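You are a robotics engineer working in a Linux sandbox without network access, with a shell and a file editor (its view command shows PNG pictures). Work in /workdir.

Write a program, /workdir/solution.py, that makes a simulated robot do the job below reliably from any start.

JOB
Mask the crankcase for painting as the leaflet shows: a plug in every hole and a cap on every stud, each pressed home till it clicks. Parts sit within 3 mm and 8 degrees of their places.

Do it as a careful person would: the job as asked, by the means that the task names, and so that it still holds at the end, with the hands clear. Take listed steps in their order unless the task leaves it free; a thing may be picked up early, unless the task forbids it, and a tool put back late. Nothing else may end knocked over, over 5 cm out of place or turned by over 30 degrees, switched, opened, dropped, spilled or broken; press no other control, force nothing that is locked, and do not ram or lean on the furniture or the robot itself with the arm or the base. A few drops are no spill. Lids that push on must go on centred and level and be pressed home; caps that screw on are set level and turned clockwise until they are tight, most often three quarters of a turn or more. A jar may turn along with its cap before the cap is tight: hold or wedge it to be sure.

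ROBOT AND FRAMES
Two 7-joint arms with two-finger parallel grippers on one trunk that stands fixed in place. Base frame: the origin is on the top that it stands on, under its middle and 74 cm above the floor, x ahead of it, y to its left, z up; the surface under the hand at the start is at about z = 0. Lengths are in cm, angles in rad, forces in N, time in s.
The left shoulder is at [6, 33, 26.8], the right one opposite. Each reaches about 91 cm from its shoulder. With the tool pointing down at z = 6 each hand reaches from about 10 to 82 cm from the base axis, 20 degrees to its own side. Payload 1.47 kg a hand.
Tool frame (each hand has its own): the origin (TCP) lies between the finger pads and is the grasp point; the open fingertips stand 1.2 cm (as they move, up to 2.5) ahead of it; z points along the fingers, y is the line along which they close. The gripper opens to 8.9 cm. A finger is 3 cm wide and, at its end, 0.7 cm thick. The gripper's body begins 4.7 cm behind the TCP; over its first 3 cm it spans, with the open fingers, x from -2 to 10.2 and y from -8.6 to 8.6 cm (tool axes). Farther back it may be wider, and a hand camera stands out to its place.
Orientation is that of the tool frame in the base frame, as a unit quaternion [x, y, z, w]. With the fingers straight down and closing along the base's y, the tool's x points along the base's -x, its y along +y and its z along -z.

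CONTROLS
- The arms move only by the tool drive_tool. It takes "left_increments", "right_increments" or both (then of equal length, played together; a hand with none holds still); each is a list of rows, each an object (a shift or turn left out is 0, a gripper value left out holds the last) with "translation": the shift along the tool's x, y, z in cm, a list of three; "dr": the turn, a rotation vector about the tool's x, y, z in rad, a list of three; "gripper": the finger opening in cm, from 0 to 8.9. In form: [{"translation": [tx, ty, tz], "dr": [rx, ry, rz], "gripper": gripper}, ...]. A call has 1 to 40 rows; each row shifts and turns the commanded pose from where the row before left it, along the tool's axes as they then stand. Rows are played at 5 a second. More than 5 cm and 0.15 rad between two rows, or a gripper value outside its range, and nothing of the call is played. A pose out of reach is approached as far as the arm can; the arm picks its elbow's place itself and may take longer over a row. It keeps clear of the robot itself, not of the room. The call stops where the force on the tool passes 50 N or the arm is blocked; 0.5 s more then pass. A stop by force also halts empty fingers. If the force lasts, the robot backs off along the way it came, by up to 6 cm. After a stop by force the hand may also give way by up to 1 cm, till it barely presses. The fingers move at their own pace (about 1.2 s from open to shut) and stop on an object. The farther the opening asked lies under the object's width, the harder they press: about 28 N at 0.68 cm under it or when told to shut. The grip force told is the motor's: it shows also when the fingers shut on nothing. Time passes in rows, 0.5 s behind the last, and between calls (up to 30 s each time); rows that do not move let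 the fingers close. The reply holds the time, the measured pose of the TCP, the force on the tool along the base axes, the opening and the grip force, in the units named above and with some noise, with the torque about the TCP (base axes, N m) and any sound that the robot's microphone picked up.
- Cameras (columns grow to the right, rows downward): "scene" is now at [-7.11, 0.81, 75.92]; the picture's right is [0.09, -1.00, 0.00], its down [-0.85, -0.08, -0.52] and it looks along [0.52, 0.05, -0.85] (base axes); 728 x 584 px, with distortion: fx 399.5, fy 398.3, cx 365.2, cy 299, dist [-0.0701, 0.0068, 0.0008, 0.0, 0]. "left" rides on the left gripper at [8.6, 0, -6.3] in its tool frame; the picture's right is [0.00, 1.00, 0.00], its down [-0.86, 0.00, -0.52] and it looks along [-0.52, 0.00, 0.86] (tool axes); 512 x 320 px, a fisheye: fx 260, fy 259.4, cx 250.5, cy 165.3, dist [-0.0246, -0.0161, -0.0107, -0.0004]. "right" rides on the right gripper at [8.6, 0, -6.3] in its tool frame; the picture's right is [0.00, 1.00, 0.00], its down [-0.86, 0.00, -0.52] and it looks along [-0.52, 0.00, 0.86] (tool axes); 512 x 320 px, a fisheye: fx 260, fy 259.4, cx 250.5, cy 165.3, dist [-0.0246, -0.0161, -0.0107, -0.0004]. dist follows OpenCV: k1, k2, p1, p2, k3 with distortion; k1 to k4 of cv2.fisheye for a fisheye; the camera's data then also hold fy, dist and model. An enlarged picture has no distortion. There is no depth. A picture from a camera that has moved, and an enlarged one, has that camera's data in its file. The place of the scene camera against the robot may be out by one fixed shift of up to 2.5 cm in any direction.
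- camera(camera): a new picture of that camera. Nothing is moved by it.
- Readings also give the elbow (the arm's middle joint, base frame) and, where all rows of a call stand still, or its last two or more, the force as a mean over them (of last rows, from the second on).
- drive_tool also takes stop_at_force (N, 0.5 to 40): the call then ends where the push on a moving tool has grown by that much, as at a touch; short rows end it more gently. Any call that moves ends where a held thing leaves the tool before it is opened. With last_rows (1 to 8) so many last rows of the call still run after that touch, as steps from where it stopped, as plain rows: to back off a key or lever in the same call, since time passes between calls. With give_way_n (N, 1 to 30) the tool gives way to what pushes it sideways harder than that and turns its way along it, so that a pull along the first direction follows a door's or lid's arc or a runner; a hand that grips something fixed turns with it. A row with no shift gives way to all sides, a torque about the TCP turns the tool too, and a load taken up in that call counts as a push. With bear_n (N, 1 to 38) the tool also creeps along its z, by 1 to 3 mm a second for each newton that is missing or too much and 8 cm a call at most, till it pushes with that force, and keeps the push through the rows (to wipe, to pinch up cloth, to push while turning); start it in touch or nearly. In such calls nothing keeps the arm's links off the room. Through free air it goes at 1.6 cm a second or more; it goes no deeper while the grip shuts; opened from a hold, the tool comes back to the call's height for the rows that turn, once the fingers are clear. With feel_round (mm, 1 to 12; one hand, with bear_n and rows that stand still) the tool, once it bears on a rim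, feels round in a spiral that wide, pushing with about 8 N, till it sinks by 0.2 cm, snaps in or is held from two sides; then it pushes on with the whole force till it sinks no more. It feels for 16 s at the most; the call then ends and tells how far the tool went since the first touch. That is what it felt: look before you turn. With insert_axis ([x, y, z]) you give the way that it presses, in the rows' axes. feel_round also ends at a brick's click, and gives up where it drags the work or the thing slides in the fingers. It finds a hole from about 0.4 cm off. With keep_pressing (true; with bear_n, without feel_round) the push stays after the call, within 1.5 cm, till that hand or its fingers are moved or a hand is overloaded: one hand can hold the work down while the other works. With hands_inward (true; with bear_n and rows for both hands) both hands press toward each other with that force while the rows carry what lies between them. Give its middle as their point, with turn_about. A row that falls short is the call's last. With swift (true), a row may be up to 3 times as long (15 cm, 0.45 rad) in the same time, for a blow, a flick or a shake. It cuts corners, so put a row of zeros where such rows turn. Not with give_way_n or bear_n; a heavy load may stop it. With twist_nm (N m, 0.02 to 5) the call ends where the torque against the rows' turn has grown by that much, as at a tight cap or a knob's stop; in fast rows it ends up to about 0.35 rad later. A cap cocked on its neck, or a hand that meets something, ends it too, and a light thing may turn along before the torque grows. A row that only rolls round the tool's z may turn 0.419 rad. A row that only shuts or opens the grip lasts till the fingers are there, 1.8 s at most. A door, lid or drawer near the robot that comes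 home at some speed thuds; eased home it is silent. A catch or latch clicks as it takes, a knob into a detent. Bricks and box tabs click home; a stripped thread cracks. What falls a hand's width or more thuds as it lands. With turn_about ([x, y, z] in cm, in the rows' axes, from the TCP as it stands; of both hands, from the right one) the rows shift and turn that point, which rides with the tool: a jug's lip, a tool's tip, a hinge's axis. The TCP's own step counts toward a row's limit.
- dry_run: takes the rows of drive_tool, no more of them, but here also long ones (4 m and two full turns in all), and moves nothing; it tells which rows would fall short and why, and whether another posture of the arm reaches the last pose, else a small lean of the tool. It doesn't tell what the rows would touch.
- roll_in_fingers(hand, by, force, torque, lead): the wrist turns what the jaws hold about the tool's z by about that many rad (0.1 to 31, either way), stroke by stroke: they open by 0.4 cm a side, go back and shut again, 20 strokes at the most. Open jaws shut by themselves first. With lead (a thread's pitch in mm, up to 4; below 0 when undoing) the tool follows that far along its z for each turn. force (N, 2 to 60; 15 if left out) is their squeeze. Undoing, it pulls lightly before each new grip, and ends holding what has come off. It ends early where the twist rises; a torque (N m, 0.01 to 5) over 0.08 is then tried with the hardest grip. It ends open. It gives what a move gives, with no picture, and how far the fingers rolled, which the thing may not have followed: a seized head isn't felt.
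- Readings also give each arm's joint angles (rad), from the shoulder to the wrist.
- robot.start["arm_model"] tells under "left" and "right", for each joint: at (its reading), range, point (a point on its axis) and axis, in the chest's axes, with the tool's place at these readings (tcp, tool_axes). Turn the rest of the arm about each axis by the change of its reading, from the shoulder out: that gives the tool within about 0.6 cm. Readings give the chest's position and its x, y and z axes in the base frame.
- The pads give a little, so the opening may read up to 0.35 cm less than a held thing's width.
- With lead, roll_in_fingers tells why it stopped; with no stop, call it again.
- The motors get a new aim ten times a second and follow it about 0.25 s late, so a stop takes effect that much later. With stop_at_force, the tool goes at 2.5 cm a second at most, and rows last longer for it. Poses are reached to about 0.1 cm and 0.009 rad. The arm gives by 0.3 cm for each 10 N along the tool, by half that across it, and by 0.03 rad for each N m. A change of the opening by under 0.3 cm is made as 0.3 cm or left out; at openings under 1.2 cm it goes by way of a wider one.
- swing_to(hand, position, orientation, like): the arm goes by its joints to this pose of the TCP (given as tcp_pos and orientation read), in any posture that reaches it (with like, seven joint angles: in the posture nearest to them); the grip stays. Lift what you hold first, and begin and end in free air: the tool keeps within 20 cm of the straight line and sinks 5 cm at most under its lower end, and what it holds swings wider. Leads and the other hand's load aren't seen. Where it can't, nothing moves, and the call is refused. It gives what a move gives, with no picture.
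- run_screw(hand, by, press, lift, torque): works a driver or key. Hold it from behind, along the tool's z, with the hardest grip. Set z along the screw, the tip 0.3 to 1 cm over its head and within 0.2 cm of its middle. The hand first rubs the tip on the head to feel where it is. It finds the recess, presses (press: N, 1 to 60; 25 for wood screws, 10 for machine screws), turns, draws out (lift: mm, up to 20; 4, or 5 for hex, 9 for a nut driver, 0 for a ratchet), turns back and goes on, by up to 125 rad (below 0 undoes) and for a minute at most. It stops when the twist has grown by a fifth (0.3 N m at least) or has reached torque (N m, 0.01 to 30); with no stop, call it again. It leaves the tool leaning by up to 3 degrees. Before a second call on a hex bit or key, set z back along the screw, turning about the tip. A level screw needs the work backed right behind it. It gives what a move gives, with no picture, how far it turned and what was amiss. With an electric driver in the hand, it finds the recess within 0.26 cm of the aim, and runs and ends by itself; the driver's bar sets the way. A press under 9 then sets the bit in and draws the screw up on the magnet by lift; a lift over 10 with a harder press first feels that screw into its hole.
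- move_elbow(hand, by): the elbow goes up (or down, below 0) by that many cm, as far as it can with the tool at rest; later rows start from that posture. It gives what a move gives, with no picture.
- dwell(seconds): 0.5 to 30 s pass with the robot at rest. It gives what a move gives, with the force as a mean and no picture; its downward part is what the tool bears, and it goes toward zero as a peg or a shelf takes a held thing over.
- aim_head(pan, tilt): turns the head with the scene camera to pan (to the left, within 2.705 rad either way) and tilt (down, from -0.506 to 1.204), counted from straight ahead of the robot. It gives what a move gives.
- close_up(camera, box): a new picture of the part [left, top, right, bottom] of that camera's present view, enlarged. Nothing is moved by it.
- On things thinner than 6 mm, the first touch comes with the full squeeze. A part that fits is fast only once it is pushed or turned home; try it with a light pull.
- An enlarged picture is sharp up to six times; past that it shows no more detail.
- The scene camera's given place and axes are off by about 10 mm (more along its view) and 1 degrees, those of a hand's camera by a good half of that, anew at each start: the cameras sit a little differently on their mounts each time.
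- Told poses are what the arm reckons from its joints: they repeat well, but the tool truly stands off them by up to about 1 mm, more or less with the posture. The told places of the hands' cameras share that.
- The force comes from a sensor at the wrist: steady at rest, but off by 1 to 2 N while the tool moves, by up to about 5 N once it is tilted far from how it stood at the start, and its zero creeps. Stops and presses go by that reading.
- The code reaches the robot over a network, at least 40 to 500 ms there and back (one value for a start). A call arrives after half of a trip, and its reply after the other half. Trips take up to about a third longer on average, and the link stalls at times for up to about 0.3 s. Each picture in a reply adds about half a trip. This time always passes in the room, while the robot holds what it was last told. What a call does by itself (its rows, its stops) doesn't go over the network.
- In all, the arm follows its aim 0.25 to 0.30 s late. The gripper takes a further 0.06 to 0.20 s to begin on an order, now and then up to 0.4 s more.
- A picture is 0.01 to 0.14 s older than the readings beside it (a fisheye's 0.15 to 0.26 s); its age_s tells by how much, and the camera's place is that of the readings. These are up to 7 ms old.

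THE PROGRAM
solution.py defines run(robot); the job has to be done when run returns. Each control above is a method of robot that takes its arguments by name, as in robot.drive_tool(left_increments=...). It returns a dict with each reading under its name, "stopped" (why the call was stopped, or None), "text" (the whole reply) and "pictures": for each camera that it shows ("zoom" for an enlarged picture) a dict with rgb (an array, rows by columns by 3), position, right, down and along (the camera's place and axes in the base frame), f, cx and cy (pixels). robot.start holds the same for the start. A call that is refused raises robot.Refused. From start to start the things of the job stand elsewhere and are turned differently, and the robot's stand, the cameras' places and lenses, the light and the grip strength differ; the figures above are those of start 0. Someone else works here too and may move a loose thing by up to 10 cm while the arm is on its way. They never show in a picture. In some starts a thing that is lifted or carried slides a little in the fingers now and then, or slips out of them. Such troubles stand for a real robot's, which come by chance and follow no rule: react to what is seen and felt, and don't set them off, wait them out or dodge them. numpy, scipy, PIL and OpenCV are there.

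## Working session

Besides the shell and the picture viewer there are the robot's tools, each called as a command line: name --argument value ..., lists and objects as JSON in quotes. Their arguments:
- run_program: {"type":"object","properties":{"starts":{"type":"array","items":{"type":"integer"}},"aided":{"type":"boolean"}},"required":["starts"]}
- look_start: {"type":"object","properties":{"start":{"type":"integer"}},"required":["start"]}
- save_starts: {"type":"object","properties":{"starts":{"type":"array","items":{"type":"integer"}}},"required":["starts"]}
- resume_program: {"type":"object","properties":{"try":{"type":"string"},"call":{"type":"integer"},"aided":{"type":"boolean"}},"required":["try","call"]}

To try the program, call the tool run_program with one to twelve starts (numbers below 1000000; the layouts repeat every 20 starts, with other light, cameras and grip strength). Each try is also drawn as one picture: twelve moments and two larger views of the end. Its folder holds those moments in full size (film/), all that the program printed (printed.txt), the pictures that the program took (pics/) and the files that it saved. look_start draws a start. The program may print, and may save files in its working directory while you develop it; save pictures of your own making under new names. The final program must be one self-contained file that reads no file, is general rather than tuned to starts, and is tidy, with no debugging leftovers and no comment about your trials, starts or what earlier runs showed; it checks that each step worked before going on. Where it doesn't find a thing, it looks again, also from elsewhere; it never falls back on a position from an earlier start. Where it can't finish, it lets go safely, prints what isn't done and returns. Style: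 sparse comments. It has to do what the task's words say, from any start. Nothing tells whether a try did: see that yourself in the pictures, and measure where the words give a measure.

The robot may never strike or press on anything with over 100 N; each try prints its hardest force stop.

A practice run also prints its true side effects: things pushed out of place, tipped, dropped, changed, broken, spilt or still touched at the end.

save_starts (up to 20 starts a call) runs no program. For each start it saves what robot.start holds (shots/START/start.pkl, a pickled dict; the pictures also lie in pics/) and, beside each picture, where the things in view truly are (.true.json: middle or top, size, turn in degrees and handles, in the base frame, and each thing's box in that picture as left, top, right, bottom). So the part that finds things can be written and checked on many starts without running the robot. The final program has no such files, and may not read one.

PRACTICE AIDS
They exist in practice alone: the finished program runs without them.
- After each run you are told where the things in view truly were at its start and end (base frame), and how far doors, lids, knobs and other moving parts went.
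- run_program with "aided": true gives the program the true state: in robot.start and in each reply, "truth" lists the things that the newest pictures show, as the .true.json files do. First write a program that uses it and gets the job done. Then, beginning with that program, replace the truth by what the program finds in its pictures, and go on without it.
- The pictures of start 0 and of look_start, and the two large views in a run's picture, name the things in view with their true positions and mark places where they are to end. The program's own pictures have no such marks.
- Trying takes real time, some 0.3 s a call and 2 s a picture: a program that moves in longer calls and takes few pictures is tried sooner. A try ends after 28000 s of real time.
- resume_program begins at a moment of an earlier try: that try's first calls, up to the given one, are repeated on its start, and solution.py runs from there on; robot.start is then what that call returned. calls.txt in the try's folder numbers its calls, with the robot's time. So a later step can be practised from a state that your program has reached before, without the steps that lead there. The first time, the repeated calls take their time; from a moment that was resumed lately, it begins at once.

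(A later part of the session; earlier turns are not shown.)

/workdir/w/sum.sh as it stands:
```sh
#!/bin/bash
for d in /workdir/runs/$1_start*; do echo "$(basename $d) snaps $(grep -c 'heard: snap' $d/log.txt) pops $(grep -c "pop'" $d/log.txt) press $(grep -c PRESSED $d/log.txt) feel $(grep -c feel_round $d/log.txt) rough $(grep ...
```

run_program --starts '[45,53,54,56,57,58,59,60,61,63,64,65]'

```text
start 45: the program ran to its end; ended at 1418 s after 1038 calls; force stops 0; side effects: none; picture: runs/026_start45/film.png
truly, at the start (base frame, cm): small plug middle [36.6, 33.6, 1.9], turned 75.0 degrees; small plug middle [44.7, 1.6, 1.9], turned 34.0 degrees; small plug middle [44.3, 22.5, 1.9], turned -77.0 degrees; small plug middle [28.1, 14.9, 1.9], turned -159.0 degrees; small plug middle [28.4, 30.8, 1.9], turned -9.0 degrees; small plug middle [44.5, -4.4, 1.9], turned -169.0 degrees; small plug middle [32.0, 32.2, 1.9], turned 28.0 degrees; small plug middle [44.8, 12.3, 1.9], turned 25.0 degrees; medium plug middle [41.6, 33.1, 2.6], turned -78.0 degrees; medium plug middle [45.8, 27.2, 2.6], turned -123.0 degrees; large plug middle [28.5, -22.5, 2.6], turned -90.0 degrees; large plug middle [35.7, -24.3, 2.6], turned 63.0 degrees; wide plug middle [42.8, -34.6, 2.6], turned 13.0 degrees; stud cap middle [32.7, -18.1, 2.0], turned 33.0 degrees; stud cap middle [45.5, -29.1, 2.0], turned 36.0 degrees; stud cap middle [43.4, -18.2, 2.0], turned 60.0 degrees
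truly, at the end (base frame, cm): small plug middle [25.9, -8.8, 5.2], turned -5.0 degrees; small plug middle [28.9, 10.0, 5.2], turned 116.0 degrees; small plug middle [38.9, -9.0, 5.2], turned -86.0 degrees; small plug middle [25.0, 3.4, 5.2], turned 60.0 degrees; small plug middle [40.4, 3.1, 5.2], turned 90.0 degrees; small plug middle [35.3, -14.8, 5.2], turned -42.0 degrees; small plug middle [29.4, -14.7, 5.2], turned -7.0 degrees; small plug middle [36.6, 9.9, 5.2], turned 174.0 degrees; medium plug middle [35.0, -10.8, 5.3], turned -140.0 degrees; medium plug middle [28.7, -5.3, 5.3], turned 176.0 degrees; large plug middle [34.7, -5.4, 5.3], turned -76.0 degrees; large plug middle [30.2, -10.5, 5.3], turned 92.0 degrees; wide plug middle [32.7, 3.3, 5.3], turned 71.0 degrees; stud cap middle [29.1, 5.9, 6.1], turned 100.0 degrees; stud cap middle [29.0, 0.8, 6.1], turned 142.0 degrees; stud cap middle [36.3, 5.7, 6.1], turned 99.0 degrees
Trying again: out of reach
Trying again: the small plug does not click home
Every plug and cap is home.

start 53: the program ran to its end; ended at 1437 s after 956 calls; force stops 0; side effects: none; picture: runs/026_start53/film.png
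truly, at the start (base frame, cm): small plug middle [48.4, 25.4, 1.9], turned -133.0 degrees; small plug middle [36.5, 8.9, 1.9], turned -81.0 degrees; small plug middle [48.4, 20.6, 1.9], turned 180.0 degrees; small plug middle [40.5, 9.9, 1.9], turned 24.0 degrees; small plug middle [32.8, 21.1, 1.9], turned 90.0 degrees; small plug middle [50.4, -6.1, 1.9], turned -126.0 degrees; small plug middle [56.2, 28.3, 0.7], turned 171.0 degrees; small plug middle [49.8, 10.4, 1.9], turned -101.0 degrees; medium plug middle [40.7, 21.7, 2.6], turned 116.0 degrees; medium plug middle [31.5, 28.0, 2.6], turned 130.0 degrees; large plug middle [33.5, -27.5, 2.6], turned -90.0 degrees; large plug middle [30.9, -38.9, 2.6], turned 163.0 degrees; wide plug middle [39.3, -38.1, 2.6], turned -137.0 degrees; stud cap middle [44.8, -26.0, 2.0], turned -27.0 degrees; stud cap middle [49.2, -33.8, 2.0], turned -119.0 degrees; stud cap middle [35.7, -22.8, 2.0], turned 178.0 degrees
truly, at the end (base frame, cm): small plug middle [44.1, -13.6, 5.2], turned 104.0 degrees; small plug middle [33.7, 5.3, 5.2], turned 109.0 degrees; small plug middle [29.9, -1.4, 5.2], turned 87.0 degrees; small plug middle [34.6, -19.4, 5.2], turned -48.0 degrees; small plug middle [45.3, -1.4, 5.2], turned 115.0 degrees; small plug middle [41.4, 5.3, 5.2], turned 175.0 degrees; small plug middle [31.1, -13.6, 5.2], turned -117.0 degrees; small plug middle [40.5, -19.4, 5.2], turned -63.0 degrees; medium plug middle [33.8, -10.0, 5.3], turned 70.0 degrees; medium plug middle [40.2, -15.4, 5.3], turned 70.0 degrees; large plug middle [39.8, -10.0, 5.3], turned -60.0 degrees; large plug middle [35.4, -15.2, 5.3], turned -166.0 degrees; wide plug middle [37.6, -1.4, 5.3], turned -77.0 degrees; stud cap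 middle [33.9, 1.2, 6.1], turned 93.0 degrees; stud cap middle [33.9, -3.9, 6.1], turned 162.0 degrees; stud cap middle [41.2, 1.2, 6.1], turned 122.0 degrees
Every plug and cap is home.

start 54: the program ran to its end; ended at 1382 s after 1013 calls; force stops 0; side effects: none; picture: runs/026_start54/film.png
truly, at the start (base frame, cm): small plug middle [51.8, 26.7, 1.9], turned 47.0 degrees; small plug middle [50.4, 14.9, 1.9], turned -175.0 degrees; small plug middle [47.0, 25.6, 1.9], turned -119.0 degrees; small plug middle [48.5, -0.6, 1.9], turned -120.0 degrees; small plug middle [33.1, 22.1, 1.9], turned 134.0 degrees; small plug middle [51.3, 4.5, 1.9], turned -116.0 degrees; small plug middle [39.9, 27.9, 1.9], turned -74.0 degrees; small plug middle [47.4, 9.6, 1.9], turned -118.0 degrees; medium plug middle [38.9, 20.8, 2.6], turned 56.0 degrees; medium plug middle [46.7, 32.4, 1.1], turned 173.0 degrees; large plug middle [44.4, -25.6, 2.6], turned 1.0 degrees; large plug middle [49.3, -36.5, 2.6], turned -112.0 degrees; wide plug middle [36.1, -39.1, 2.6], turned -67.0 degrees; stud cap middle [51.1, -13.9, 2.0], turned 44.0 degrees; stud cap middle [38.9, -48.1, 0.8], turned 155.0 degrees; stud cap middle [48.4, -6.3, 2.0], turned -101.0 degrees
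truly, at the end (base frame, cm): small plug middle [45.3, -1.4, 5.2], turned 120.0 degrees; small plug middle [34.6, -19.4, 5.2], turned -3.0 degrees; small plug middle [44.1, -13.6, 5.2], turned 100.0 degrees; small plug middle [41.4, 5.3, 5.2], turned 156.0 degrees; small plug middle [29.9, -1.4, 5.2], turned 89.0 degrees; small plug middle [33.7, 5.3, 5.2], turned 141.0 degrees; small plug middle [31.1, -13.6, 5.2], turned -82.0 degrees; small plug middle [40.5, -19.4, 5.2], turned -48.0 degrees; medium plug middle [33.8, -10.0, 5.3], turned 11.0 degrees; medium plug middle [40.2, -15.4, 5.3], turned -64.0 degrees; large plug middle [35.4, -15.2, 5.3], turned 16.0 degrees; large plug middle [39.8, -10.0, 5.3], turned -82.0 degrees; wide plug middle [37.6, -1.4, 5.3], turned -22.0 degrees; stud cap middle [41.2, 1.1, 6.1], turned 108.0 degrees; stud cap middle [41.2, -3.9, 6.1], turned -49.0 degrees; stud cap middle [34.0, 1.1, 6.1], turned 77.0 degrees
Trying again: the small plug has been moved
Every plug and cap is home.

start 56: the program ran to its end; ended at 1229 s after 903 calls; force stops 0; side effects: none; picture: runs/026_start56/film.png
truly, at the start (base frame, cm): small plug middle [35.1, 36.0, 0.7], turned 92.0 degrees; small plug middle [44.1, -7.0, 1.9], turned -95.0 degrees; small plug middle [36.4, 26.5, 1.9], turned 12.0 degrees; small plug middle [43.5, 17.4, 1.9], turned -143.0 degrees; small plug middle [40.8, 29.9, 1.9], turned 66.0 degrees; small plug middle [46.7, 8.1, 1.9], turned 26.0 degrees; small plug middle [44.9, 25.0, 1.9], turned 19.0 degrees; small plug middle [39.5, 14.3, 1.9], turned -97.0 degrees; medium plug middle [29.4, 31.3, 2.6], turned -124.0 degrees; medium plug middle [44.5, 29.0, 2.6], turned 55.0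 degrees; large plug middle [28.5, -22.5, 2.6], turned -90.0 degrees; large plug middle [36.8, -41.2, 1.4], turned -18.0 degrees; wide plug middle [29.4, -39.1, 2.2], turned 67.0 degrees; stud cap middle [46.6, 1.7, 2.0], turned -110.0 degrees; stud cap middle [42.5, -40.9, 0.8], turned -77.0 degrees; stud cap middle [33.0, -19.9, 2.0], turned 22.0 degrees
truly, at the end (base frame, cm): small plug middle [26.1, -8.6, 5.2], turned -115.0 degrees; small plug middle [28.7, 10.3, 5.2], turned 82.0 degrees; small plug middle [40.3, 3.6, 5.2], turned 95.0 degrees; small plug middle [35.5, -14.4, 5.2], turned -14.0 degrees; small plug middle [39.1, -8.6, 5.2], turned -88.0 degrees; small plug middle [29.6, -14.4, 5.2], turned -28.0 degrees; small plug middle [24.9, 3.6, 5.2], turned 66.0 degrees; small plug middle [36.4, 10.3, 5.2], turned 29.0 degrees; medium plug middle [35.2, -10.4, 5.3], turned -154.0 degrees; medium plug middle [28.8, -5.0, 5.3], turned -5.0 degrees; large plug middle [34.8, -5.0, 5.3], turned -75.0 degrees; large plug middle [30.4, -10.2, 5.3], turned 42.0 degrees; wide plug middle [32.6, 3.6, 5.3], turned 177.0 degrees; stud cap middle [29.0, 6.1, 6.1], turned 101.0 degrees; stud cap middle [36.2, 1.1, 6.1], turned -44.0 degrees; stud cap middle [29.0, 1.1, 6.1], turned 112.0 degrees
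Every plug and cap is home.

start 57: the program ran to its end; ended at 1509 s after 977 calls; force stops 0; side effects: none; picture: runs/026_start57/film.png
truly, at the start (base frame, cm): small plug middle [39.2, 26.0, 1.9], turned -73.0 degrees; small plug middle [38.1, 15.2, 1.9], turned -153.0 degrees; small plug middle [28.3, 27.3, 1.9], turned -112.0 degrees; small plug middle [46.7, -7.1, 1.9], turned -111.0 degrees; small plug middle [28.6, 32.4, 1.9], turned 66.0 degrees; small plug middle [46.1, 1.7, 1.9], turned -42.0 degrees; small plug middle [32.6, 32.6, 1.9], turned -115.0 degrees; small plug middle [45.8, 15.3, 1.9], turned -69.0 degrees; medium plug middle [50.1, 24.4, 1.1], turned 68.0 degrees; medium plug middle [39.3, 33.2, 2.6], turned 79.0 degrees; large plug middle [41.2, -21.6, 2.6], turned 121.0 degrees; large plug middle [33.3, -33.9, 2.6], turned -122.0 degrees; wide plug middle [44.3, -39.7, 2.0], turned -172.0 degrees; stud cap middle [46.0, -14.8, 2.0], turned -119.0 degrees; stud cap middle [39.6, -34.5, 2.0], turned -129.0 degrees; stud cap middle [46.5, -23.3, 2.0], turned -177.0 degrees
truly, at the end (base frame, cm): small plug middle [28.7, 10.3, 5.2], turned 24.0 degrees; small plug middle [29.7, -14.4, 5.2], turned 18.0 degrees; small plug middle [39.1, -8.6, 5.2], turned -35.0 degrees; small plug middle [35.6, -14.4, 5.2], turned -48.0 degrees; small plug middle [40.3, 3.6, 5.2], turned 98.0 degrees; small plug middle [24.9, 3.6, 5.2], turned 82.0 degrees; small plug middle [26.1, -8.6, 5.2], turned -66.0 degrees; small plug middle [36.4, 10.3, 5.2], turned 36.0 degrees; medium plug middle [35.2, -10.4, 5.3], turned -85.0 degrees; medium plug middle [28.8, -5.0, 5.3], turned 19.0 degrees; large plug middle [34.8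, -5.0, 5.3], turned 151.0 degrees; large plug middle [30.4, -10.2, 5.3], turned -77.0 degrees; wide plug middle [32.6, 3.6, 5.3], turned -80.0 degrees; stud cap middle [29.0, 6.1, 6.1], turned 69.0 degrees; stud cap middle [36.2, 1.1, 6.1], turned 28.0 degrees; stud cap middle [29.0, 1.1, 6.1], turned 127.0 degrees
Every plug and cap is home.

start 58: the program ran to its end; ended at 1297 s after 943 calls; force stops 0; side effects: none; picture: runs/026_start58/film.png
truly, at the start (base frame, cm): small plug middle [26.5, 31.2, 1.9], turned -148.0 degrees; small plug middle [42.1, 14.4, 1.9], turned 174.0 degrees; small plug middle [31.6, 33.7, 1.9], turned 12.0 degrees; small plug middle [32.0, 18.5, 2.6], turned -90.0 degrees; small plug middle [36.3, 34.9, 1.2], turned 102.0 degrees; small plug middle [43.2, 1.2, 1.9], turned -4.0 degrees; small plug middle [28.0, 27.0, 1.9], turned 164.0 degrees; small plug middle [45.8, 7.3, 1.9], turned -70.0 degrees; medium plug middle [45.9, 21.8, 2.6], turned -157.0 degrees; medium plug middle [43.4, 27.6, 2.6], turned -19.0 degrees; large plug middle [36.2, -18.8, 2.6], turned 103.0 degrees; large plug middle [30.8, -37.0, 2.6], turned -80.0 degrees; wide plug middle [30.0, -27.9, 2.6], turned 89.0 degrees; stud cap middle [43.5, -10.1, 2.0], turned 123.0 degrees; stud cap middle [43.1, -39.1, 1.4], turned -90.0 degrees; stud cap middle [46.8, -11.8, 2.0], turned -85.0 degrees
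truly, at the end (base frame, cm): small plug middle [39.1, -8.9, 5.2], turned -95.0 degrees; small plug middle [35.7, -14.7, 5.2], turned -73.0 degrees; small plug middle [24.8, 3.2, 5.2], turned 63.0 degrees; small plug middle [40.2, 3.3, 5.2], turned -98.0 degrees; small plug middle [26.1, -9.0, 5.2], turned -89.0 degrees; small plug middle [29.7, -14.8, 5.2], turned -4.0 degrees; small plug middle [28.6, 9.9, 5.2], turned 28.0 degrees; small plug middle [36.3, 9.9, 5.2], turned 103.0 degrees; medium plug middle [28.8, -5.4, 5.3], turned 159.0 degrees; medium plug middle [35.3, -10.7, 5.3], turned -78.0 degrees; large plug middle [34.8, -5.4, 5.3], turned 133.0 degrees; large plug middle [30.5, -10.6, 5.3], turned -18.0 degrees; wide plug middle [32.5, 3.2, 5.3], turned 120.0 degrees; stud cap middle [28.9, 5.7, 6.1], turned 120.0 degrees; stud cap middle [36.1, 5.8, 6.1], turned -29.0 degrees; stud cap middle [29.0, 0.7, 6.1], turned -63.0 degrees
Trying again: the fingers did not get the small plug
Trying again: the large plug does not find its seat
Every plug and cap is home.

start 59: the program ran to its end; ended at 1480 s after 954 calls; force stops 0; side effects: none; picture: runs/026_start59/film.png
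truly, at the start (base frame, cm): small plug middle [46.3, 21.4, 1.9], turned -23.0 degrees; small plug middle [48.7, 13.8, 1.9], turned -52.0 degrees; small plug middle [38.5, 24.1, 1.9], turned -23.0 degrees; small plug middle [36.1, 9.7, 1.9], turned -7.0 degrees; small plug middle [45.1, 28.4, 1.9], turned -167.0 degrees; small plug middle [51.8, 1.7, 1.9], turned -51.0 degrees; small plug middle [34.6, 25.0, 1.9], turned -100.0 degrees; small plug middle [51.5, -5.7, 1.9], turned -160.0 degrees; medium plug middle [40.6, 28.0, 2.6], turned 178.0 degrees; medium plug middle [50.3, 20.6, 2.6], turned 149.0 degrees; large plug middle [33.5, -27.5, 2.6], turned -90.0 degrees; large plug middle [43.7, -36.5, 2.6], turned -92.0 degrees; wide plug middle [47.7, -30.0, 2.6], turned -22.0 degrees; stud cap middle [45.3, -23.1, 1.9], turned -137.0 degrees; stud cap middle [34.2, -40.0, 1.9], turned -105.0 degrees; stud cap middle [51.4, -9.7, 1.9], turned -142.0 degrees
truly, at the end (base frame, cm): small plug middle [34.6, -19.4, 5.2], turned -25.0 degrees; small plug middle [29.9, -1.4, 5.2], turned 66.0 degrees; small plug middle [45.3, -1.4, 5.2], turned 96.0 degrees; small plug middle [40.5, -19.4, 5.2], turned -18.0 degrees; small plug middle [31.1, -13.6, 5.2], turned -27.0 degrees; small plug middle [41.4, 5.3, 5.2], turned 176.0 degrees; small plug middle [44.1, -13.6, 5.2], turned -117.0 degrees; small plug middle [33.7, 5.3, 5.2], turned 108.0 degrees; medium plug middle [40.2, -15.4, 5.3], turned 118.0 degrees; medium plug middle [33.8, -10.0, 5.3], turned 105.0 degrees; large plug middle [35.4, -15.2, 5.3], turned -75.0 degrees; large plug middle [39.8, -10.0, 5.3], turned -47.0 degrees; wide plug middle [37.6, -1.4, 5.3], turned 23.0 degrees; stud cap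 middle [34.0, 1.1, 6.1], turned 123.0 degrees; stud cap middle [34.0, -3.9, 6.1], turned 167.0 degrees; stud cap middle [41.2, 1.1, 6.1], turned -41.0 degrees
Every plug and cap is home.

start 60: the program ran to its end; ended at 3121 s after 1631 calls; force stops 0; side effects: none; picture: runs/026_start60/film.png
truly, at the start (base frame, cm): small plug middle [50.5, 29.2, 1.9], turned -125.0 degrees; small plug middle [40.6, 19.3, 1.9], turned 118.0 degrees; small plug middle [43.2, 38.2, 1.9], turned -157.0 degrees; small plug middle [37.0, 23.5, 2.6], turned -90.0 degrees; small plug middle [46.2, 31.9, 1.9], turned -145.0 degrees; small plug middle [50.3, 16.7, 1.9], turned -65.0 degrees; small plug middle [49.9, 38.7, 1.9], turned -172.0 degrees; small plug middle [48.6, 10.5, 1.9], turned 146.0 degrees; medium plug middle [41.2, 32.7, 2.6], turned 59.0 degrees; medium plug middle [33.2, 38.5, 2.6], turned 61.0 degrees; large plug middle [35.4, -14.2, 2.6], turned -80.0 degrees; large plug middle [31.5, -20.9, 2.6], turned -46.0 degrees; wide plug middle [39.4, -34.4, 2.1], turned 37.0 degrees; stud cap middle [50.3, -7.3, 1.9], turned -113.0 degrees; stud cap middle [42.6, -26.2, 1.9], turned 166.0 degrees; stud cap middle [48.9, 5.0, 1.9], turned 128.0 degrees
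truly, at the end (base frame, cm): small plug middle [33.7, 15.3, 5.2], turned 7.0 degrees; small plug middle [41.4, 15.3, 5.2], turned 175.0 degrees; small plug middle [29.8, 8.6, 5.2], turned 86.0 degrees; small plug middle [45.2, 8.6, 5.2], turned -104.0 degrees; small plug middle [31.0, -3.6, 5.2], turned -161.0 degrees; small plug middle [34.6, -9.4, 5.2], turned -5.0 degrees; small plug middle [56.0, 24.0, 0.7], turned -57.0 degrees; small plug middle [40.5, -9.4, 5.2], turned -72.0 degrees; medium plug middle [41.2, 32.7, 2.6], turned 59.0 degrees; medium plug middle [33.2, 38.5, 2.6], turned 61.0 degrees; large plug middle [35.4, -14.2, 2.6], turned -80.0 degrees; large plug middle [31.5, -20.9, 2.6], turned -46.0 degrees; wide plug middle [39.4, -34.5, 2.0], turned 37.0 degrees; stud cap middle [50.3, -7.3, 1.9], turned -113.0 degrees; stud cap middle [42.6, -26.2, 1.9], turned 166.0 degrees; stud cap middle [48.9, 5.0, 1.9], turned 128.0 degrees
Trying again: stopped (left hand): the held thing left the tool; the commanded pose is now the measured one
Trying again: the small plug does not lie as it should
Trying again: the small plug does not lie as it should
Trying again: the small plug does not lie as it should
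Trying again: the small plug does not lie as it should
Trying again: the small plug does not lie as it should
Trying again: the small plug does not lie as it should
Trying again: the small plug does not lie as it should
Trying again: the small plug does not lie as it should
Trying again: the small plug does not lie as it should
Trying again: the small plug does not lie as it should
Trying again: the small plug does not lie as it should
Trying again: the small plug does not lie as it should
Trying again: the small plug does not lie as it should
Not fitted: 1 x small plug, 2 x medium plug, 2 x large plug, 1 x wide plug, 4 x stud cap

start 61: the program ran to its end; ended at 1401 s after 1040 calls; force stops 0; side effects: none; picture: runs/026_start61/film.png
truly, at the start (base frame, cm): small plug middle [31.8, 28.6, 1.9], turned 36.0 degrees; small plug middle [27.1, 9.9, 1.9], turned 24.0 degrees; small plug middle [41.3, 21.4, 1.9], turned 96.0 degrees; small plug middle [32.3, 9.7, 1.9], turned -24.0 degrees; small plug middle [32.8, 22.5, 1.9], turned 85.0 degrees; small plug middle [43.4, -19.4, 1.9], turned 3.0 degrees; small plug middle [45.2, 17.0, 1.9], turned -150.0 degrees; small plug middle [45.6, 10.9, 1.9], turned -166.0 degrees; medium plug middle [27.7, 26.1, 2.6], turned -45.0 degrees; medium plug middle [42.3, 26.1, 2.6], turned -132.0 degrees; large plug middle [28.5, -27.5, 2.6], turned -90.0 degrees; large plug middle [39.3, -32.1, 2.6], turned -61.0 degrees; wide plug middle [44.1, -38.8, 2.6], turned 177.0 degrees; stud cap middle [34.2, -28.2, 2.0], turned -161.0 degrees; stud cap middle [35.5, -46.0, 0.8], turned -70.0 degrees; stud cap middle [42.6, -25.2, 2.0], turned 158.0 degrees
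truly, at the end (base frame, cm): small plug middle [26.1, -13.6, 5.2], turned -85.0 degrees; small plug middle [28.7, 5.3, 5.2], turned -156.0 degrees; small plug middle [24.9, -1.4, 5.2], turned 66.0 degrees; small plug middle [35.5, -19.3, 5.2], turned -41.0 degrees; small plug middle [39.1, -13.5, 5.2], turned -177.0 degrees; small plug middle [36.4, 5.3, 5.2], turned 158.0 degrees; small plug middle [29.6, -19.3, 5.2], turned -3.0 degrees; small plug middle [40.3, -1.3, 5.2], turned 115.0 degrees; medium plug middle [28.8, -10.0, 5.3], turned -75.0 degrees; medium plug middle [35.2, -15.3, 5.3], turned 168.0 degrees; large plug middle [30.4, -15.2, 5.3], turned -75.0 degrees; large plug middle [34.8, -9.9, 5.3], turned -16.0 degrees; wide plug middle [32.6, -1.3, 5.3], turned -123.0 degrees; stud cap middle [36.2, 1.2, 6.1], turned 119.0 degrees; stud cap middle [36.2, -3.9, 6.1], turned -48.0 degrees; stud cap middle [29.0, 1.2, 6.1], turned 98.0 degrees
Trying again: the fingers did not get the small plug
Trying again: stopped (right hand): the held thing left the tool; the commanded pose is now the measured one
Every plug and cap is home.

start 63: the program ran to its end; ended at 1254 s after 919 calls; force stops 0; side effects: none; picture: runs/026_start63/film.png
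truly, at the start (base frame, cm): small plug middle [26.9, 32.6, 1.9], turned -15.0 degrees; small plug middle [38.3, 15.0, 1.9], turned -38.0 degrees; small plug middle [47.1, 29.3, 1.9], turned 148.0 degrees; small plug middle [32.0, 18.5, 2.6], turned -90.0 degrees; small plug middle [42.8, 26.8, 1.9], turned -79.0 degrees; small plug middle [26.8, 15.4, 1.9], turned -53.0 degrees; small plug middle [39.0, 29.6, 1.9], turned 25.0 degrees; small plug middle [45.5, -8.5, 1.9], turned -75.0 degrees; medium plug middle [30.6, 30.4, 2.6], turned -70.0 degrees; medium plug middle [45.0, 33.3, 2.6], turned -120.0 degrees; large plug middle [30.8, -19.3, 2.6], turned -145.0 degrees; large plug middle [41.0, -26.3, 2.6], turned -85.0 degrees; wide plug middle [31.1, -39.7, 2.0], turned -15.0 degrees; stud cap middle [45.6, -12.2, 2.0], turned -142.0 degrees; stud cap middle [38.2, -31.1, 2.0], turned 39.0 degrees; stud cap middle [46.8, -3.7, 2.0], turned -131.0 degrees
truly, at the end (base frame, cm): small plug middle [26.0, -8.6, 5.2], turned -31.0 degrees; small plug middle [29.6, -14.4, 5.2], turned -24.0 degrees; small plug middle [39.0, -8.6, 5.2], turned 79.0 degrees; small plug middle [24.8, 3.6, 5.2], turned -137.0 degrees; small plug middle [36.4, 10.3, 5.2], turned 151.0 degrees; small plug middle [28.7, 10.3, 5.2], turned 26.0 degrees; small plug middle [40.2, 3.6, 5.2], turned 86.0 degrees; small plug middle [35.5, -14.4, 5.2], turned -32.0 degrees; medium plug middle [28.7, -5.0, 5.3], turned -130.0 degrees; medium plug middle [35.1, -10.4, 5.3], turned 179.0 degrees; large plug middle [30.3, -10.2, 5.3], turned -130.0 degrees; large plug middle [34.7, -5.0, 5.3], turned -40.0 degrees; wide plug middle [32.5, 3.6, 5.3], turned 76.0 degrees; stud cap middle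 [28.9, 6.1, 6.1], turned 109.0 degrees; stud cap middle [28.9, 1.1, 6.1], turned 128.0 degrees; stud cap middle [36.1, 6.1, 6.1], turned -48.0 degrees
Every plug and cap is home.

start 64: the program ran to its end; ended at 1479 s after 936 calls; force stops 0; side effects: none; picture: runs/026_start64/film.png
truly, at the start (base frame, cm): small plug middle [44.9, 21.5, 1.9], turned 10.0 degrees; small plug middle [33.0, 13.5, 2.6], turned -90.0 degrees; small plug middle [50.3, 33.0, 0.7], turned -76.0 degrees; small plug middle [35.6, 9.2, 1.9], turned 20.0 degrees; small plug middle [57.9, 17.4, 0.7], turned -38.0 degrees; small plug middle [41.0, 10.3, 1.9], turned 129.0 degrees; small plug middle [44.7, 26.8, 1.9], turned 161.0 degrees; small plug middle [41.0, 13.5, 2.6], turned -114.0 degrees; medium plug middle [34.9, 23.7, 2.6], turned 36.0 degrees; medium plug middle [40.8, 20.9, 2.6], turned 13.0 degrees; large plug middle [48.7, -24.0, 2.6], turned 70.0 degrees; large plug middle [39.6, -39.5, 2.6], turned -161.0 degrees; wide plug middle [47.3, -31.3, 2.6], turned -4.0 degrees; stud cap middle [48.4, -6.9, 2.0], turned 17.0 degrees; stud cap middle [34.8, -41.7, 2.0], turned 33.0 degrees; stud cap middle [48.3, -15.5, 2.0], turned 32.0 degrees
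truly, at the end (base frame, cm): small plug middle [29.9, -1.4, 5.2], turned 65.0 degrees; small plug middle [44.1, -13.6, 5.2], turned -126.0 degrees; small plug middle [34.6, -19.4, 5.2], turned -156.0 degrees; small plug middle [41.4, 5.3, 5.2], turned 172.0 degrees; small plug middle [40.5, -19.4, 5.2], turned -107.0 degrees; small plug middle [33.7, 5.3, 5.2], turned 139.0 degrees; small plug middle [31.1, -13.6, 5.2], turned 79.0 degrees; small plug middle [45.3, -1.4, 5.2], turned -134.0 degrees; medium plug middle [40.2, -15.4, 5.3], turned -8.0 degrees; medium plug middle [33.8, -10.0, 5.3], turned -32.0 degrees; large plug middle [35.4, -15.2, 5.3], turned 85.0 degrees; large plug middle [39.8, -10.0, 5.3], turned -117.0 degrees; wide plug middle [37.6, -1.4, 5.3], turned 41.0 degrees; stud cap middle [41.2, 1.2, 6.1], turned 6.0 degrees; stud cap middle [34.0, -3.9, 6.1], turned 162.0 degrees; stud cap middle [34.0, 1.1, 6.1], turned 180.0 degrees
Every plug and cap is home.

start 65: the program ran to its end; ended at 1488 s after 957 calls; force stops 0; side effects: none; picture: runs/026_start65/film.png
truly, at the start (base frame, cm): small plug middle [36.6, 33.6, 1.9], turned 75.0 degrees; small plug middle [44.7, 1.5, 1.9], turned 34.0 degrees; small plug middle [44.3, 22.5, 1.9], turned -77.0 degrees; small plug middle [28.1, 14.9, 1.9], turned -159.0 degrees; small plug middle [28.4, 30.7, 1.9], turned -9.0 degrees; small plug middle [44.5, -4.4, 1.9], turned -169.0 degrees; small plug middle [32.0, 32.2, 1.9], turned 28.0 degrees; small plug middle [44.8, 12.3, 1.9], turned 25.0 degrees; medium plug middle [41.6, 33.1, 2.6], turned -78.0 degrees; medium plug middle [45.8, 27.2, 2.6], turned -123.0 degrees; large plug middle [28.5, -22.5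, 2.6], turned -90.0 degrees; large plug middle [35.7, -24.3, 2.6], turned 63.0 degrees; wide plug middle [42.8, -34.6, 2.6], turned 13.0 degrees; stud cap middle [32.7, -18.1, 2.0], turned 33.0 degrees; stud cap middle [45.5, -29.1, 2.0], turned 36.0 degrees; stud cap middle [43.4, -18.2, 2.0], turned 60.0 degrees
truly, at the end (base frame, cm): small plug middle [26.1, -8.6, 5.2], turned 4.0 degrees; small plug middle [28.7, 10.3, 5.2], turned 121.0 degrees; small plug middle [40.3, 3.6, 5.2], turned 94.0 degrees; small plug middle [24.9, 3.6, 5.2], turned 41.0 degrees; small plug middle [29.6, -14.4, 5.2], turned -115.0 degrees; small plug middle [35.5, -14.4, 5.2], turned -16.0 degrees; small plug middle [39.1, -8.6, 5.2], turned -135.0 degrees; small plug middle [36.4, 10.3, 5.2], turned 177.0 degrees; medium plug middle [35.2, -10.4, 5.3], turned -138.0 degrees; medium plug middle [28.8, -5.0, 5.3], turned -168.0 degrees; large plug middle [34.8, -5.0, 5.3], turned -45.0 degrees; large plug middle [30.4, -10.2, 5.3], turned 93.0 degrees; wide plug middle [32.6, 3.6, 5.3], turned 72.0 degrees; stud cap middle [29.0, 6.1, 6.1], turned 96.0 degrees; stud cap middle [29.0, 1.1, 6.1], turned 149.0 degrees; stud cap middle [36.2, 6.1, 6.1], turned 105.0 degrees
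Trying again: it is not where it seemed to be
Every plug and cap is home.
```

```bash
cd /workdir/w; ./sum.sh 026 | grep -v "does not lie"; grep -n "left the tool" ../runs/026_start60/log.txt | head -3; awk '/left the tool/{f=1} f' ../runs/026_start60/log.txt | grep -v "travel" | cut -c1-230 | head -120
```

```text
026_start45 snaps 17 pops 0 press 1 feel 2 rough 1 slide 1 missing 0
[375 275] fill_one TROUBLE out of reach
[602 437] fill_one TROUBLE the small plug does not click home
026_start53 snaps 17 pops 0 press 0 feel 2 rough 0 slide 0 missing 0
026_start54 snaps 17 pops 0 press 0 feel 0 rough 0 slide 0 missing 0
[233 168] fill_one TROUBLE the small plug has been moved
026_start56 snaps 17 pops 0 press 0 feel 1 rough 0 slide 0 missing 0
026_start57 snaps 17 pops 0 press 0 feel 1 rough 0 slide 0 missing 0
026_start58 snaps 17 pops 0 press 0 feel 2 rough 0 slide 0 missing 0
[127 92] fill_one TROUBLE the fingers did not get the small plug
[662 458] fill_one TROUBLE the large plug does not find its seat
026_start59 snaps 17 pops 0 press 0 feel 0 rough 0 slide 0 missing 0
026_start60 snaps 7 pops 0 press 0 feel 0 rough 0 slide 65 missing 0
[453 351] fill_one TROUBLE stopped (left hand): the held thing left the tool; the commanded pose is now the me
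026_start61 snaps 17 pops 0 press 0 feel 1 rough 1 slide 1 missing 0
[200 148] fill_one TROUBLE the fingers did not get the small plug
[253 185] fill_one TROUBLE stopped (right hand): the held thing left the tool; the commanded pose is now the m
026_start63 snaps 17 pops 0 press 0 feel 1 rough 0 slide 0 missing 0
026_start64 snaps 17 pops 0 press 0 feel 0 rough 0 slide 0 missing 0
026_start65 snaps 17 pops 0 press 0 feel 0 rough 1 slide 1 missing 0
[419 315] fill_one TROUBLE it is not where it seemed to be
333:[453 351]    swing_to stopped (left hand): the held thing left the tool; the commanded pose is now the measured one ['stopped (left hand): the held thing left the tool; the commanded pose is now the measured one']
334:[453 351] travel TROUBLE stopped (left hand): the held thing left the tool; the commanded pose is now the measured one
335:[453 351] insert TROUBLE stopped (left hand): the held thing left the tool; the commanded pose is now the measured one
[453 351]    swing_to stopped (left hand): the held thing left the tool; the commanded pose is now the measured one ['stopped (left hand): the held thing left the tool; the commanded pose is now the measured one']
[453 351] insert TROUBLE stopped (left hand): the held thing left the tool; the commanded pose is now the measured one
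[453 351] fill_one TROUBLE stopped (left hand): the held thing left the tool; the commanded pose is now the measured one
[454 352]   drive l 2 {} [52.59 30.23 15.21] F [-0.2  0.6 -0.7] w 3.0 0.1  
[460 355] FOLLOW 0.000 -0.000 -0.000 
[460 355] survey 0.4s st(42.5,-26.3) st(32.6,-32.2) st(48.9,4.8) st(50.3,-7.5) wi(39.7,-34.7) la(31.6,-21.1) la(35.5,-14.3) me(33.6,38.7) me(41.6,32.8) sm(55.7,23.8)
[460 355] ==== fill small plug clock 730.9
[469 361] inspect left [55.68 23.8   0.9 ] 0.7s small plug [55.95 23.93  0.7 ] tilt 90 az 33 e 0.024 True
[469 361] plan  0.0s none
[469 361] plan  0.0s none
[469 361] slide plan 0.1s (array([53.17, 21.09,  3.5 ]), array([ 0.21, -0.3 , -0.93]), array([0.  , 3.92, 0.  ]))
[470 362]   drive l 2 {} [49.07 19.79  9.49] F [-0.1  0.1  0. ] w 0.0 22.9  
[475 365]   drive l 2 {'stop_at_force': 8} [52.73 21.04  5.45] F [-0.3  0.6 -0.6] w 0.0 22.5  
[476 365]   drive l 11 {'stop_at_force': 5} [53.15 21.06  3.47] F [-0.2  0.4 -0.6] w 0.0 22.7  
[477 367]   drive l 28 {'stop_at_force': 5} [53.17 23.93  3.4 ] F [-0.4  0.5 -0.6] w 0.0 22.4  
[478 368]   drive l 13 {'stop_at_force': 5} [53.15 25.14  3.41] F [-0.2  0.5 -0.4] w 0.0 22.7  
[479 368]   drive l 3 {} [52.32 25.13  7.35] F [-0.4  0.4 -0.6] w 0.0 22.4  
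[480 369]   drive l 2 {} [52.34 25.12  7.34] F [-0.1  0.5 -0.6] w 3.0 0.0  
[488 376] inspect left [55.95 26.55  0.7 ] 0.7s small plug [55.94 23.91  0.7 ] tilt 90 az 34 e 0.025 True
[488 376] plan  0.0s none
[488 376] plan  0.0s none
[488 376] slide plan 0.1s (array([53.17, 21.06,  3.5 ]), array([ 0.21, -0.3 , -0.93]), array([0.  , 3.94, 0.  ]))
[489 377]   drive l 2 {} [51.97 33.16  9.28] F [ 0.3  0.3 -0.3] w 0.0 22.5  
[492 379]   drive l 2 {'stop_at_force': 8} [52.7  21.06  5.41] F [-0.3  0.7 -0.5] w 0.0 23.1  
[493 380]   drive l 11 {'stop_at_force': 5} [53.18 21.07  3.48] F [-0.3  0.3 -0.5] w 0.0 23.0  
[494 381]   drive l 27 {'stop_at_force': 5} [53.16 23.84  3.41] F [-0.2  0.3 -0.6] w 0.0 22.6  
[495 382]   drive l 13 {'stop_at_force': 5} [53.13 25.15  3.5 ] F [ 0.   0.4 -0.5] w 0.0 22.7  
[496 382]   drive l 3 {} [52.26 25.14  7.34] F [-0.2  0.6 -0.4] w 0.0 22.8  
[497 383]   drive l 2 {} [52.27 25.17  7.35] F [-0.1  0.5 -0.5] w 3.0 0.1  
[505 387] inspect left [55.94 26.55  0.7 ] 0.8s small plug [55.95 23.93  0.7 ] tilt 90 az 34 e 0.027 True
[505 387] plan  0.0s none
[505 387] plan  0.0s none
[505 387] slide plan 0.1s (array([53.17, 21.09,  3.5 ]), array([ 0.21, -0.3 , -0.93]), array([0.  , 3.92, 0.  ]))
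[506 388]   drive l 2 {} [51.94 33.13  9.27] F [ 0.2  0.2 -0.2] w 0.0 22.6  
[509 390]   drive l 2 {'stop_at_force': 8} [52.73 21.04  5.43] F [-0.2  0.3 -0.6] w 0.0 22.4  
[510 391]   drive l 11 {'stop_at_force': 5} [53.19 21.09  3.46] F [-0.1  0.4 -0.6] w 0.0 23.2  
[511 393]   drive l 27 {'stop_at_force': 5} [53.15 23.9   3.39] F [-0.1  0.3 -0.5] w 0.0 22.3  
[512 393]   drive l 13 {'stop_at_force': 5} [53.15 25.15  3.41] F [-0.1  0.4 -0.5] w 0.0 22.6  
[513 394]   drive l 3 {} [52.27 25.13  7.32] F [ 0.   0.5 -0.7] w 0.0 23.1  
[514 394]   drive l 2 {} [52.27 25.13  7.31] F [-0.1  0.4 -0.6] w 3.0 0.0  
[521 399] inspect left [55.95 26.55  0.7 ] 0.7s small plug [55.93 23.93  0.7 ] tilt 90 az 34 e 0.02 True
[521 399] plan  0.0s none
[521 399] plan  0.0s none
[521 399] slide plan 0.1s (array([53.17, 21.08,  3.5 ]), array([ 0.21, -0.3 , -0.93]), array([0.  , 3.93, 0.  ]))
[522 400]   drive l 2 {} [59.23 34.39 11.09] F [ 0.2  0.4 -0.4] w 0.0 23.2  
[525 402]   drive l 2 {'stop_at_force': 8} [52.78 21.13  5.43] F [-0.2  0.5 -0.8] w 0.0 22.5  
[526 403]   drive l 11 {'stop_at_force': 5} [53.26 21.1   3.47] F [-0.1  0.5 -0.5] w 0.0 22.9  
[527 405]   drive l 28 {'stop_at_force': 5} [53.21 23.96  3.42] F [ 0.   0.3 -0.6] w 0.0 22.6  
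[528 406]   drive l 13 {'stop_at_force': 5} [53.2  25.11  3.41] F [ 0.   0.5 -0.4] w 0.0 22.8  
[529 406]   drive l 3 {} [52.3  25.13  7.31] F [ 0.1  0.4 -0.6] w 0.0 23.1  
[530 406]   drive l 2 {} [52.33 25.11  7.3 ] F [-0.1  0.3 -0.7] w 3.0 0.0  
[537 411] inspect left [55.93 26.55  0.7 ] 0.6s small plug [55.94 23.91  0.7 ] tilt 90 az 33 e 0.021 True
[537 411] plan  0.0s none
[537 411] plan  0.0s none
[537 411] slide plan 0.1s (array([53.17, 21.07,  3.5 ]), array([ 0.21, -0.3 , -0.93]), array([0.  , 3.94, 0.  ]))
[538 411]   drive l 2 {} [59.19 34.35 11.03] F [ 0.1  0.4 -0.4] w 0.0 22.9  
[542 413]   drive l 2 {'stop_at_force': 8} [52.72 21.09  5.48] F [-0.4  0.5 -0.4] w 0.0 23.0  
[543 414]   drive l 11 {'stop_at_force': 5} [53.15 21.05  3.45] F [-0.2  0.5 -0.7] w 0.0 22.7  
[544 416]   drive l 27 {'stop_at_force': 5} [53.22 23.89  3.42] F [-0.3  0.2 -0.6] w 0.0 22.6  
[545 417]   drive l 13 {'stop_at_force': 5} [53.17 25.08  3.45] F [-0.1  0.3 -0.9] w 0.0 22.1  
[546 418]   drive l 3 {} [52.27 25.17  7.34] F [-0.3  0.3 -0.7] w 0.0 22.7  
[547 419]   drive l 2 {} [52.3  25.16  7.33] F [-0.1  0.4 -0.7] w 3.0 0.1  
[547 419] fill_one TROUBLE the small plug does not lie as it should
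[553 423] FOLLOW -0.000 -0.000 0.000 
[553 423] survey 0.3s st(42.4,-26.2) st(32.6,-32.2) st(48.9,4.8) st(50.3,-7.5) wi(39.7,-34.7) la(31.6,-21.0) la(35.5,-14.3) me(33.6,38.7) me(41.6,32.8) sm(55.7,23.8)
[553 423] ==== fill small plug clock 923.1
[562 428] inspect left [55.68 23.8   0.9 ] 0.7s small plug [55.94 23.92  0.7 ] tilt 90 az 33 e 0.04 True
[562 428] plan  0.0s none
[562 428] plan  0.0s none
[562 429] slide plan 0.1s (array([53.17, 21.08,  3.5 ]), array([ 0.21, -0.3 , -0.93]), array([0.  , 3.93, 0.  ]))
[563 429]   drive l 2 {} [51.73 30.41  9.45] F [ 0.1  0.3 -0.4] w 0.0 22.9  
[567 432]   drive l 2 {'stop_at_force': 8} [52.7  21.04  5.43] F [-0.3  0.4 -0.6] w 0.0 22.6  
[568 433]   drive l 11 {'stop_at_force': 5} [53.24 21.06  3.42] F [-0.4  0.5 -0.4] w 0.0 22.9  
[569 434]   drive l 27 {'stop_at_force': 5} [53.25 23.89  3.4 ] F [-0.3  0.3 -0.6] w 0.0 23.0  
[570 435]   drive l 13 {'stop_at_force': 5} [53.21 25.12  3.5 ] F [-0.4  0.4 -0.6] w 0.0 23.0  
[571 436]   drive l 3 {} [52.33 25.16  7.33] F [-0.1  0.4 -0.7] w 0.0 23.1  
[572 436]   drive l 2 {} [52.33 25.1   7.34] F [-0.1  0.3 -0.5] w 3.0 0.0  
[579 440] inspect left [55.94 26.55  0.7 ] 0.6s small plug [55.97 23.92  0.7 ] tilt 90 az 33 e 0.023 True
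[579 440] plan  0.0s none
[579 441] plan  0.0s none
[579 441] slide plan 0.1s (array([53.17, 21.07,  3.5 ]), array([ 0.21, -0.3 , -0.93]), array([0.  , 3.94, 0.  ]))
[580 441]   drive l 2 {} [51.99 33.2   9.26] F [ 0.2  0.1 -0.5] w 0.0 23.2  
[585 444]   drive l 2 {'stop_at_force': 8} [52.73 21.02  5.47] F [-0.2  0.3 -0.5] w 0.0 22.1  
[586 445]   drive l 11 {'stop_at_force': 5} [53.15 21.    3.48] F [-0.3  0.2 -0.7] w 0.0 22.5  
[587 446]   drive l 27 {'stop_at_force': 5} [53.18 23.82  3.39] F [-0.5  0.2 -0.7] w 0.0 22.4  
[588 447]   drive l 13 {'stop_at_force': 5} [53.2  25.13  3.44] F [-0.2  0.1 -0.4] w 0.0 22.7  
[589 448]   drive l 3 {} [52.28 25.09  7.35] F [-0.3  0.2 -0.8] w 0.0 22.4  
[590 448]   drive l 2 {} [52.3  25.11  7.33] F [-0.3  0.4 -0.5] w 3.0 0.0  
[596 452] inspect left [55.97 26.55  0.7 ] 0.7s small plug [55.95 23.93  0.7 ] tilt 90 az 33 e 0.022 True
[596 452] plan  0.0s none
[596 452] plan  0.0s none
[596 452] slide plan 0.1s (array([53.17, 21.08,  3.5 ]), array([ 0.21, -0.3 , -0.93]), array([0.  , 3.92, 0.  ]))
[597 453]   drive l 2 {} [52.81 34.39 11.  ] F [ 0.   0.1 -0.4] w 0.0 22.5  
[600 454]   drive l 2 {'stop_at_force': 8} [52.74 21.1   5.4 ] F [-0.4  0.4 -0.5] w 0.0 22.6  
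[601 455]   drive l 11 {'stop_at_force': 5} [53.15 21.03  3.5 ] F [-0.3  0.3 -0.4] w 0.0 23.0  
[602 457]   drive l 28 {'stop_at_force': 5} [53.17 23.84  3.4 ] F [-0.2  0.2 -0.7] w 0.0 22.6  
[603 458]   drive l 13 {'stop_at_force': 5} [53.15 25.07  3.47] F [-0.4  0.2 -0.5] w 0.0 22.9  
[604 458]   drive l 3 {} [52.3  25.1   7.37] F [-0.1  0.1 -0.6] w 0.0 23.1  
[605 459]   drive l 2 {} [52.31 25.13  7.35] F [-0.3  0.3 -0.7] w 3.0 0.1  
[612 463] inspect left [55.95 26.55  0.7 ] 0.6s small plug [55.96 23.91  0.7 ] tilt 90 az 33 e 0.021 True
[612 463] plan  0.0s none
[612 463] plan  0.0s none
[612 463] slide plan 0.1s (array([53.17, 21.07,  3.5 ]), array([ 0.21, -0.3 , -0.93]), array([0.  , 3.94, 0.  ]))
[613 464]   drive l 2 {} [52.81 34.36 10.98] F [ 0.2  0.2 -0.4] w 0.0 22.3  
[616 465]   drive l 2 {'stop_at_force': 8} [52.75 21.06  5.44] F [-0.3  0.4 -0.5] w 0.0 23.1  
[617 466]   drive l 11 {'stop_at_force': 5} [53.25 21.08  3.44] F [-0.2  0.4 -0.6] w 0.0 22.3  
[618 468]   drive l 27 {'stop_at_force': 5} [53.24 23.84  3.37] F [-0.2  0.3 -0.7] w 0.0 22.6  
[619 468]   drive l 13 {'stop_at_force': 5} [53.19 25.06  3.43] F [-0.2  0.2 -0.5] w 0.0 22.5  
[620 469]   drive l 3 {} [52.28 25.14  7.3 ] F [-0.2  0.5 -0.8] w 0.0 23.0  
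[621 469]   drive l 2 {} [52.31 25.14  7.29] F [-0.1  0.6 -0.5] w 3.0 0.1  
[627 473] inspect left [55.96 26.55  0.7 ] 0.7s small plug [55.96 23.93  0.7 ] tilt 90 az 33 e 0.022 True
[627 474] plan  0.0s none
[627 474] plan  0.0s none
[627 474] slide plan 0.1s (array([53.17, 21.08,  3.5 ]), array([ 0.21, -0.3 , -0.93]), array([0.  , 3.92, 0.  ]))
[628 475]   drive l 2 {} [52.03 33.16  9.26] F [ 0.2  0.2 -0.3] w 0.0 22.9  
[632 478]   drive l 2 {'stop_at_force': 8} [52.77 21.08  5.49] F [-0.2  0.3 -0.6] w 0.0 22.7  
[633 478]   drive l 11 {'stop_at_force': 5} [53.17 21.05  3.41] F [-0.3  0.3 -0.4] w 0.0 23.2  
[634 480]   drive l 27 {'stop_at_force': 5} [53.2  23.93  3.38] F [-0.4  0.2 -0.5] w 0.0 22.8  
[635 481]   drive l 13 {'stop_at_force': 5} [53.2  25.12  3.43] F [-0.4  0.3 -0.6] w 0.0 23.1  
[636 481]   drive l 3 {} [52.3  25.11  7.27] F [-0.3  0.4 -0.6] w 0.0 22.7  
```

```bash
cd /workdir/w; grep -h MOUTH ../runs/026*/log.txt | awk '{print $5, $7}' | sort -k2 -n | tr '\n' ';'; echo; grep -h "inspect.*stud cap.*False" ../runs/026*/log.txt
```

```text
0.77 0.41;0.70 0.43;0.74 0.43;0.68 0.45;0.69 0.45;0.70 0.45;0.71 0.50;0.71 0.50;0.69 0.51;0.69 0.52;0.75 0.52;0.76 0.52;0.67 0.53;0.75 0.53;0.70 0.54;0.69 0.55;0.71 0.56;0.72 0.57;0.74 0.58;0.67 0.59;0.69 0.59;0.71 0.59;0.73 0.60;0.75 0.60;0.68 0.61;0.71 0.61;0.72 0.62;-0.67 0.66;-0.71 0.72;-0.71 0.73;0.74 0.73;-0.71 0.77;0.71 0.78;-0.71 0.84;-0.67 0.95;0.71 0.96;0.67 0.97;0.71 0.97;-0.66 0.98;-0.73 0.98;0.70 0.98;0.70 0.98;-0.65 0.99;-0.68 0.99;-0.69 0.99;-0.69 0.99;-0.70 0.99;-0.72 0.99;-0.74 0.99;0.73 0.99;-0.70 1.00;-0.72 1.00;-0.72 1.00;-0.72 1.00;-0.72 1.00;-0.73 1.00;-0.73 1.00;-0.73 1.00;-0.73 1.00;-0.73 1.00;-0.76 1.01;0.77 1.01;-0.69 1.02;0.73 1.02;
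```

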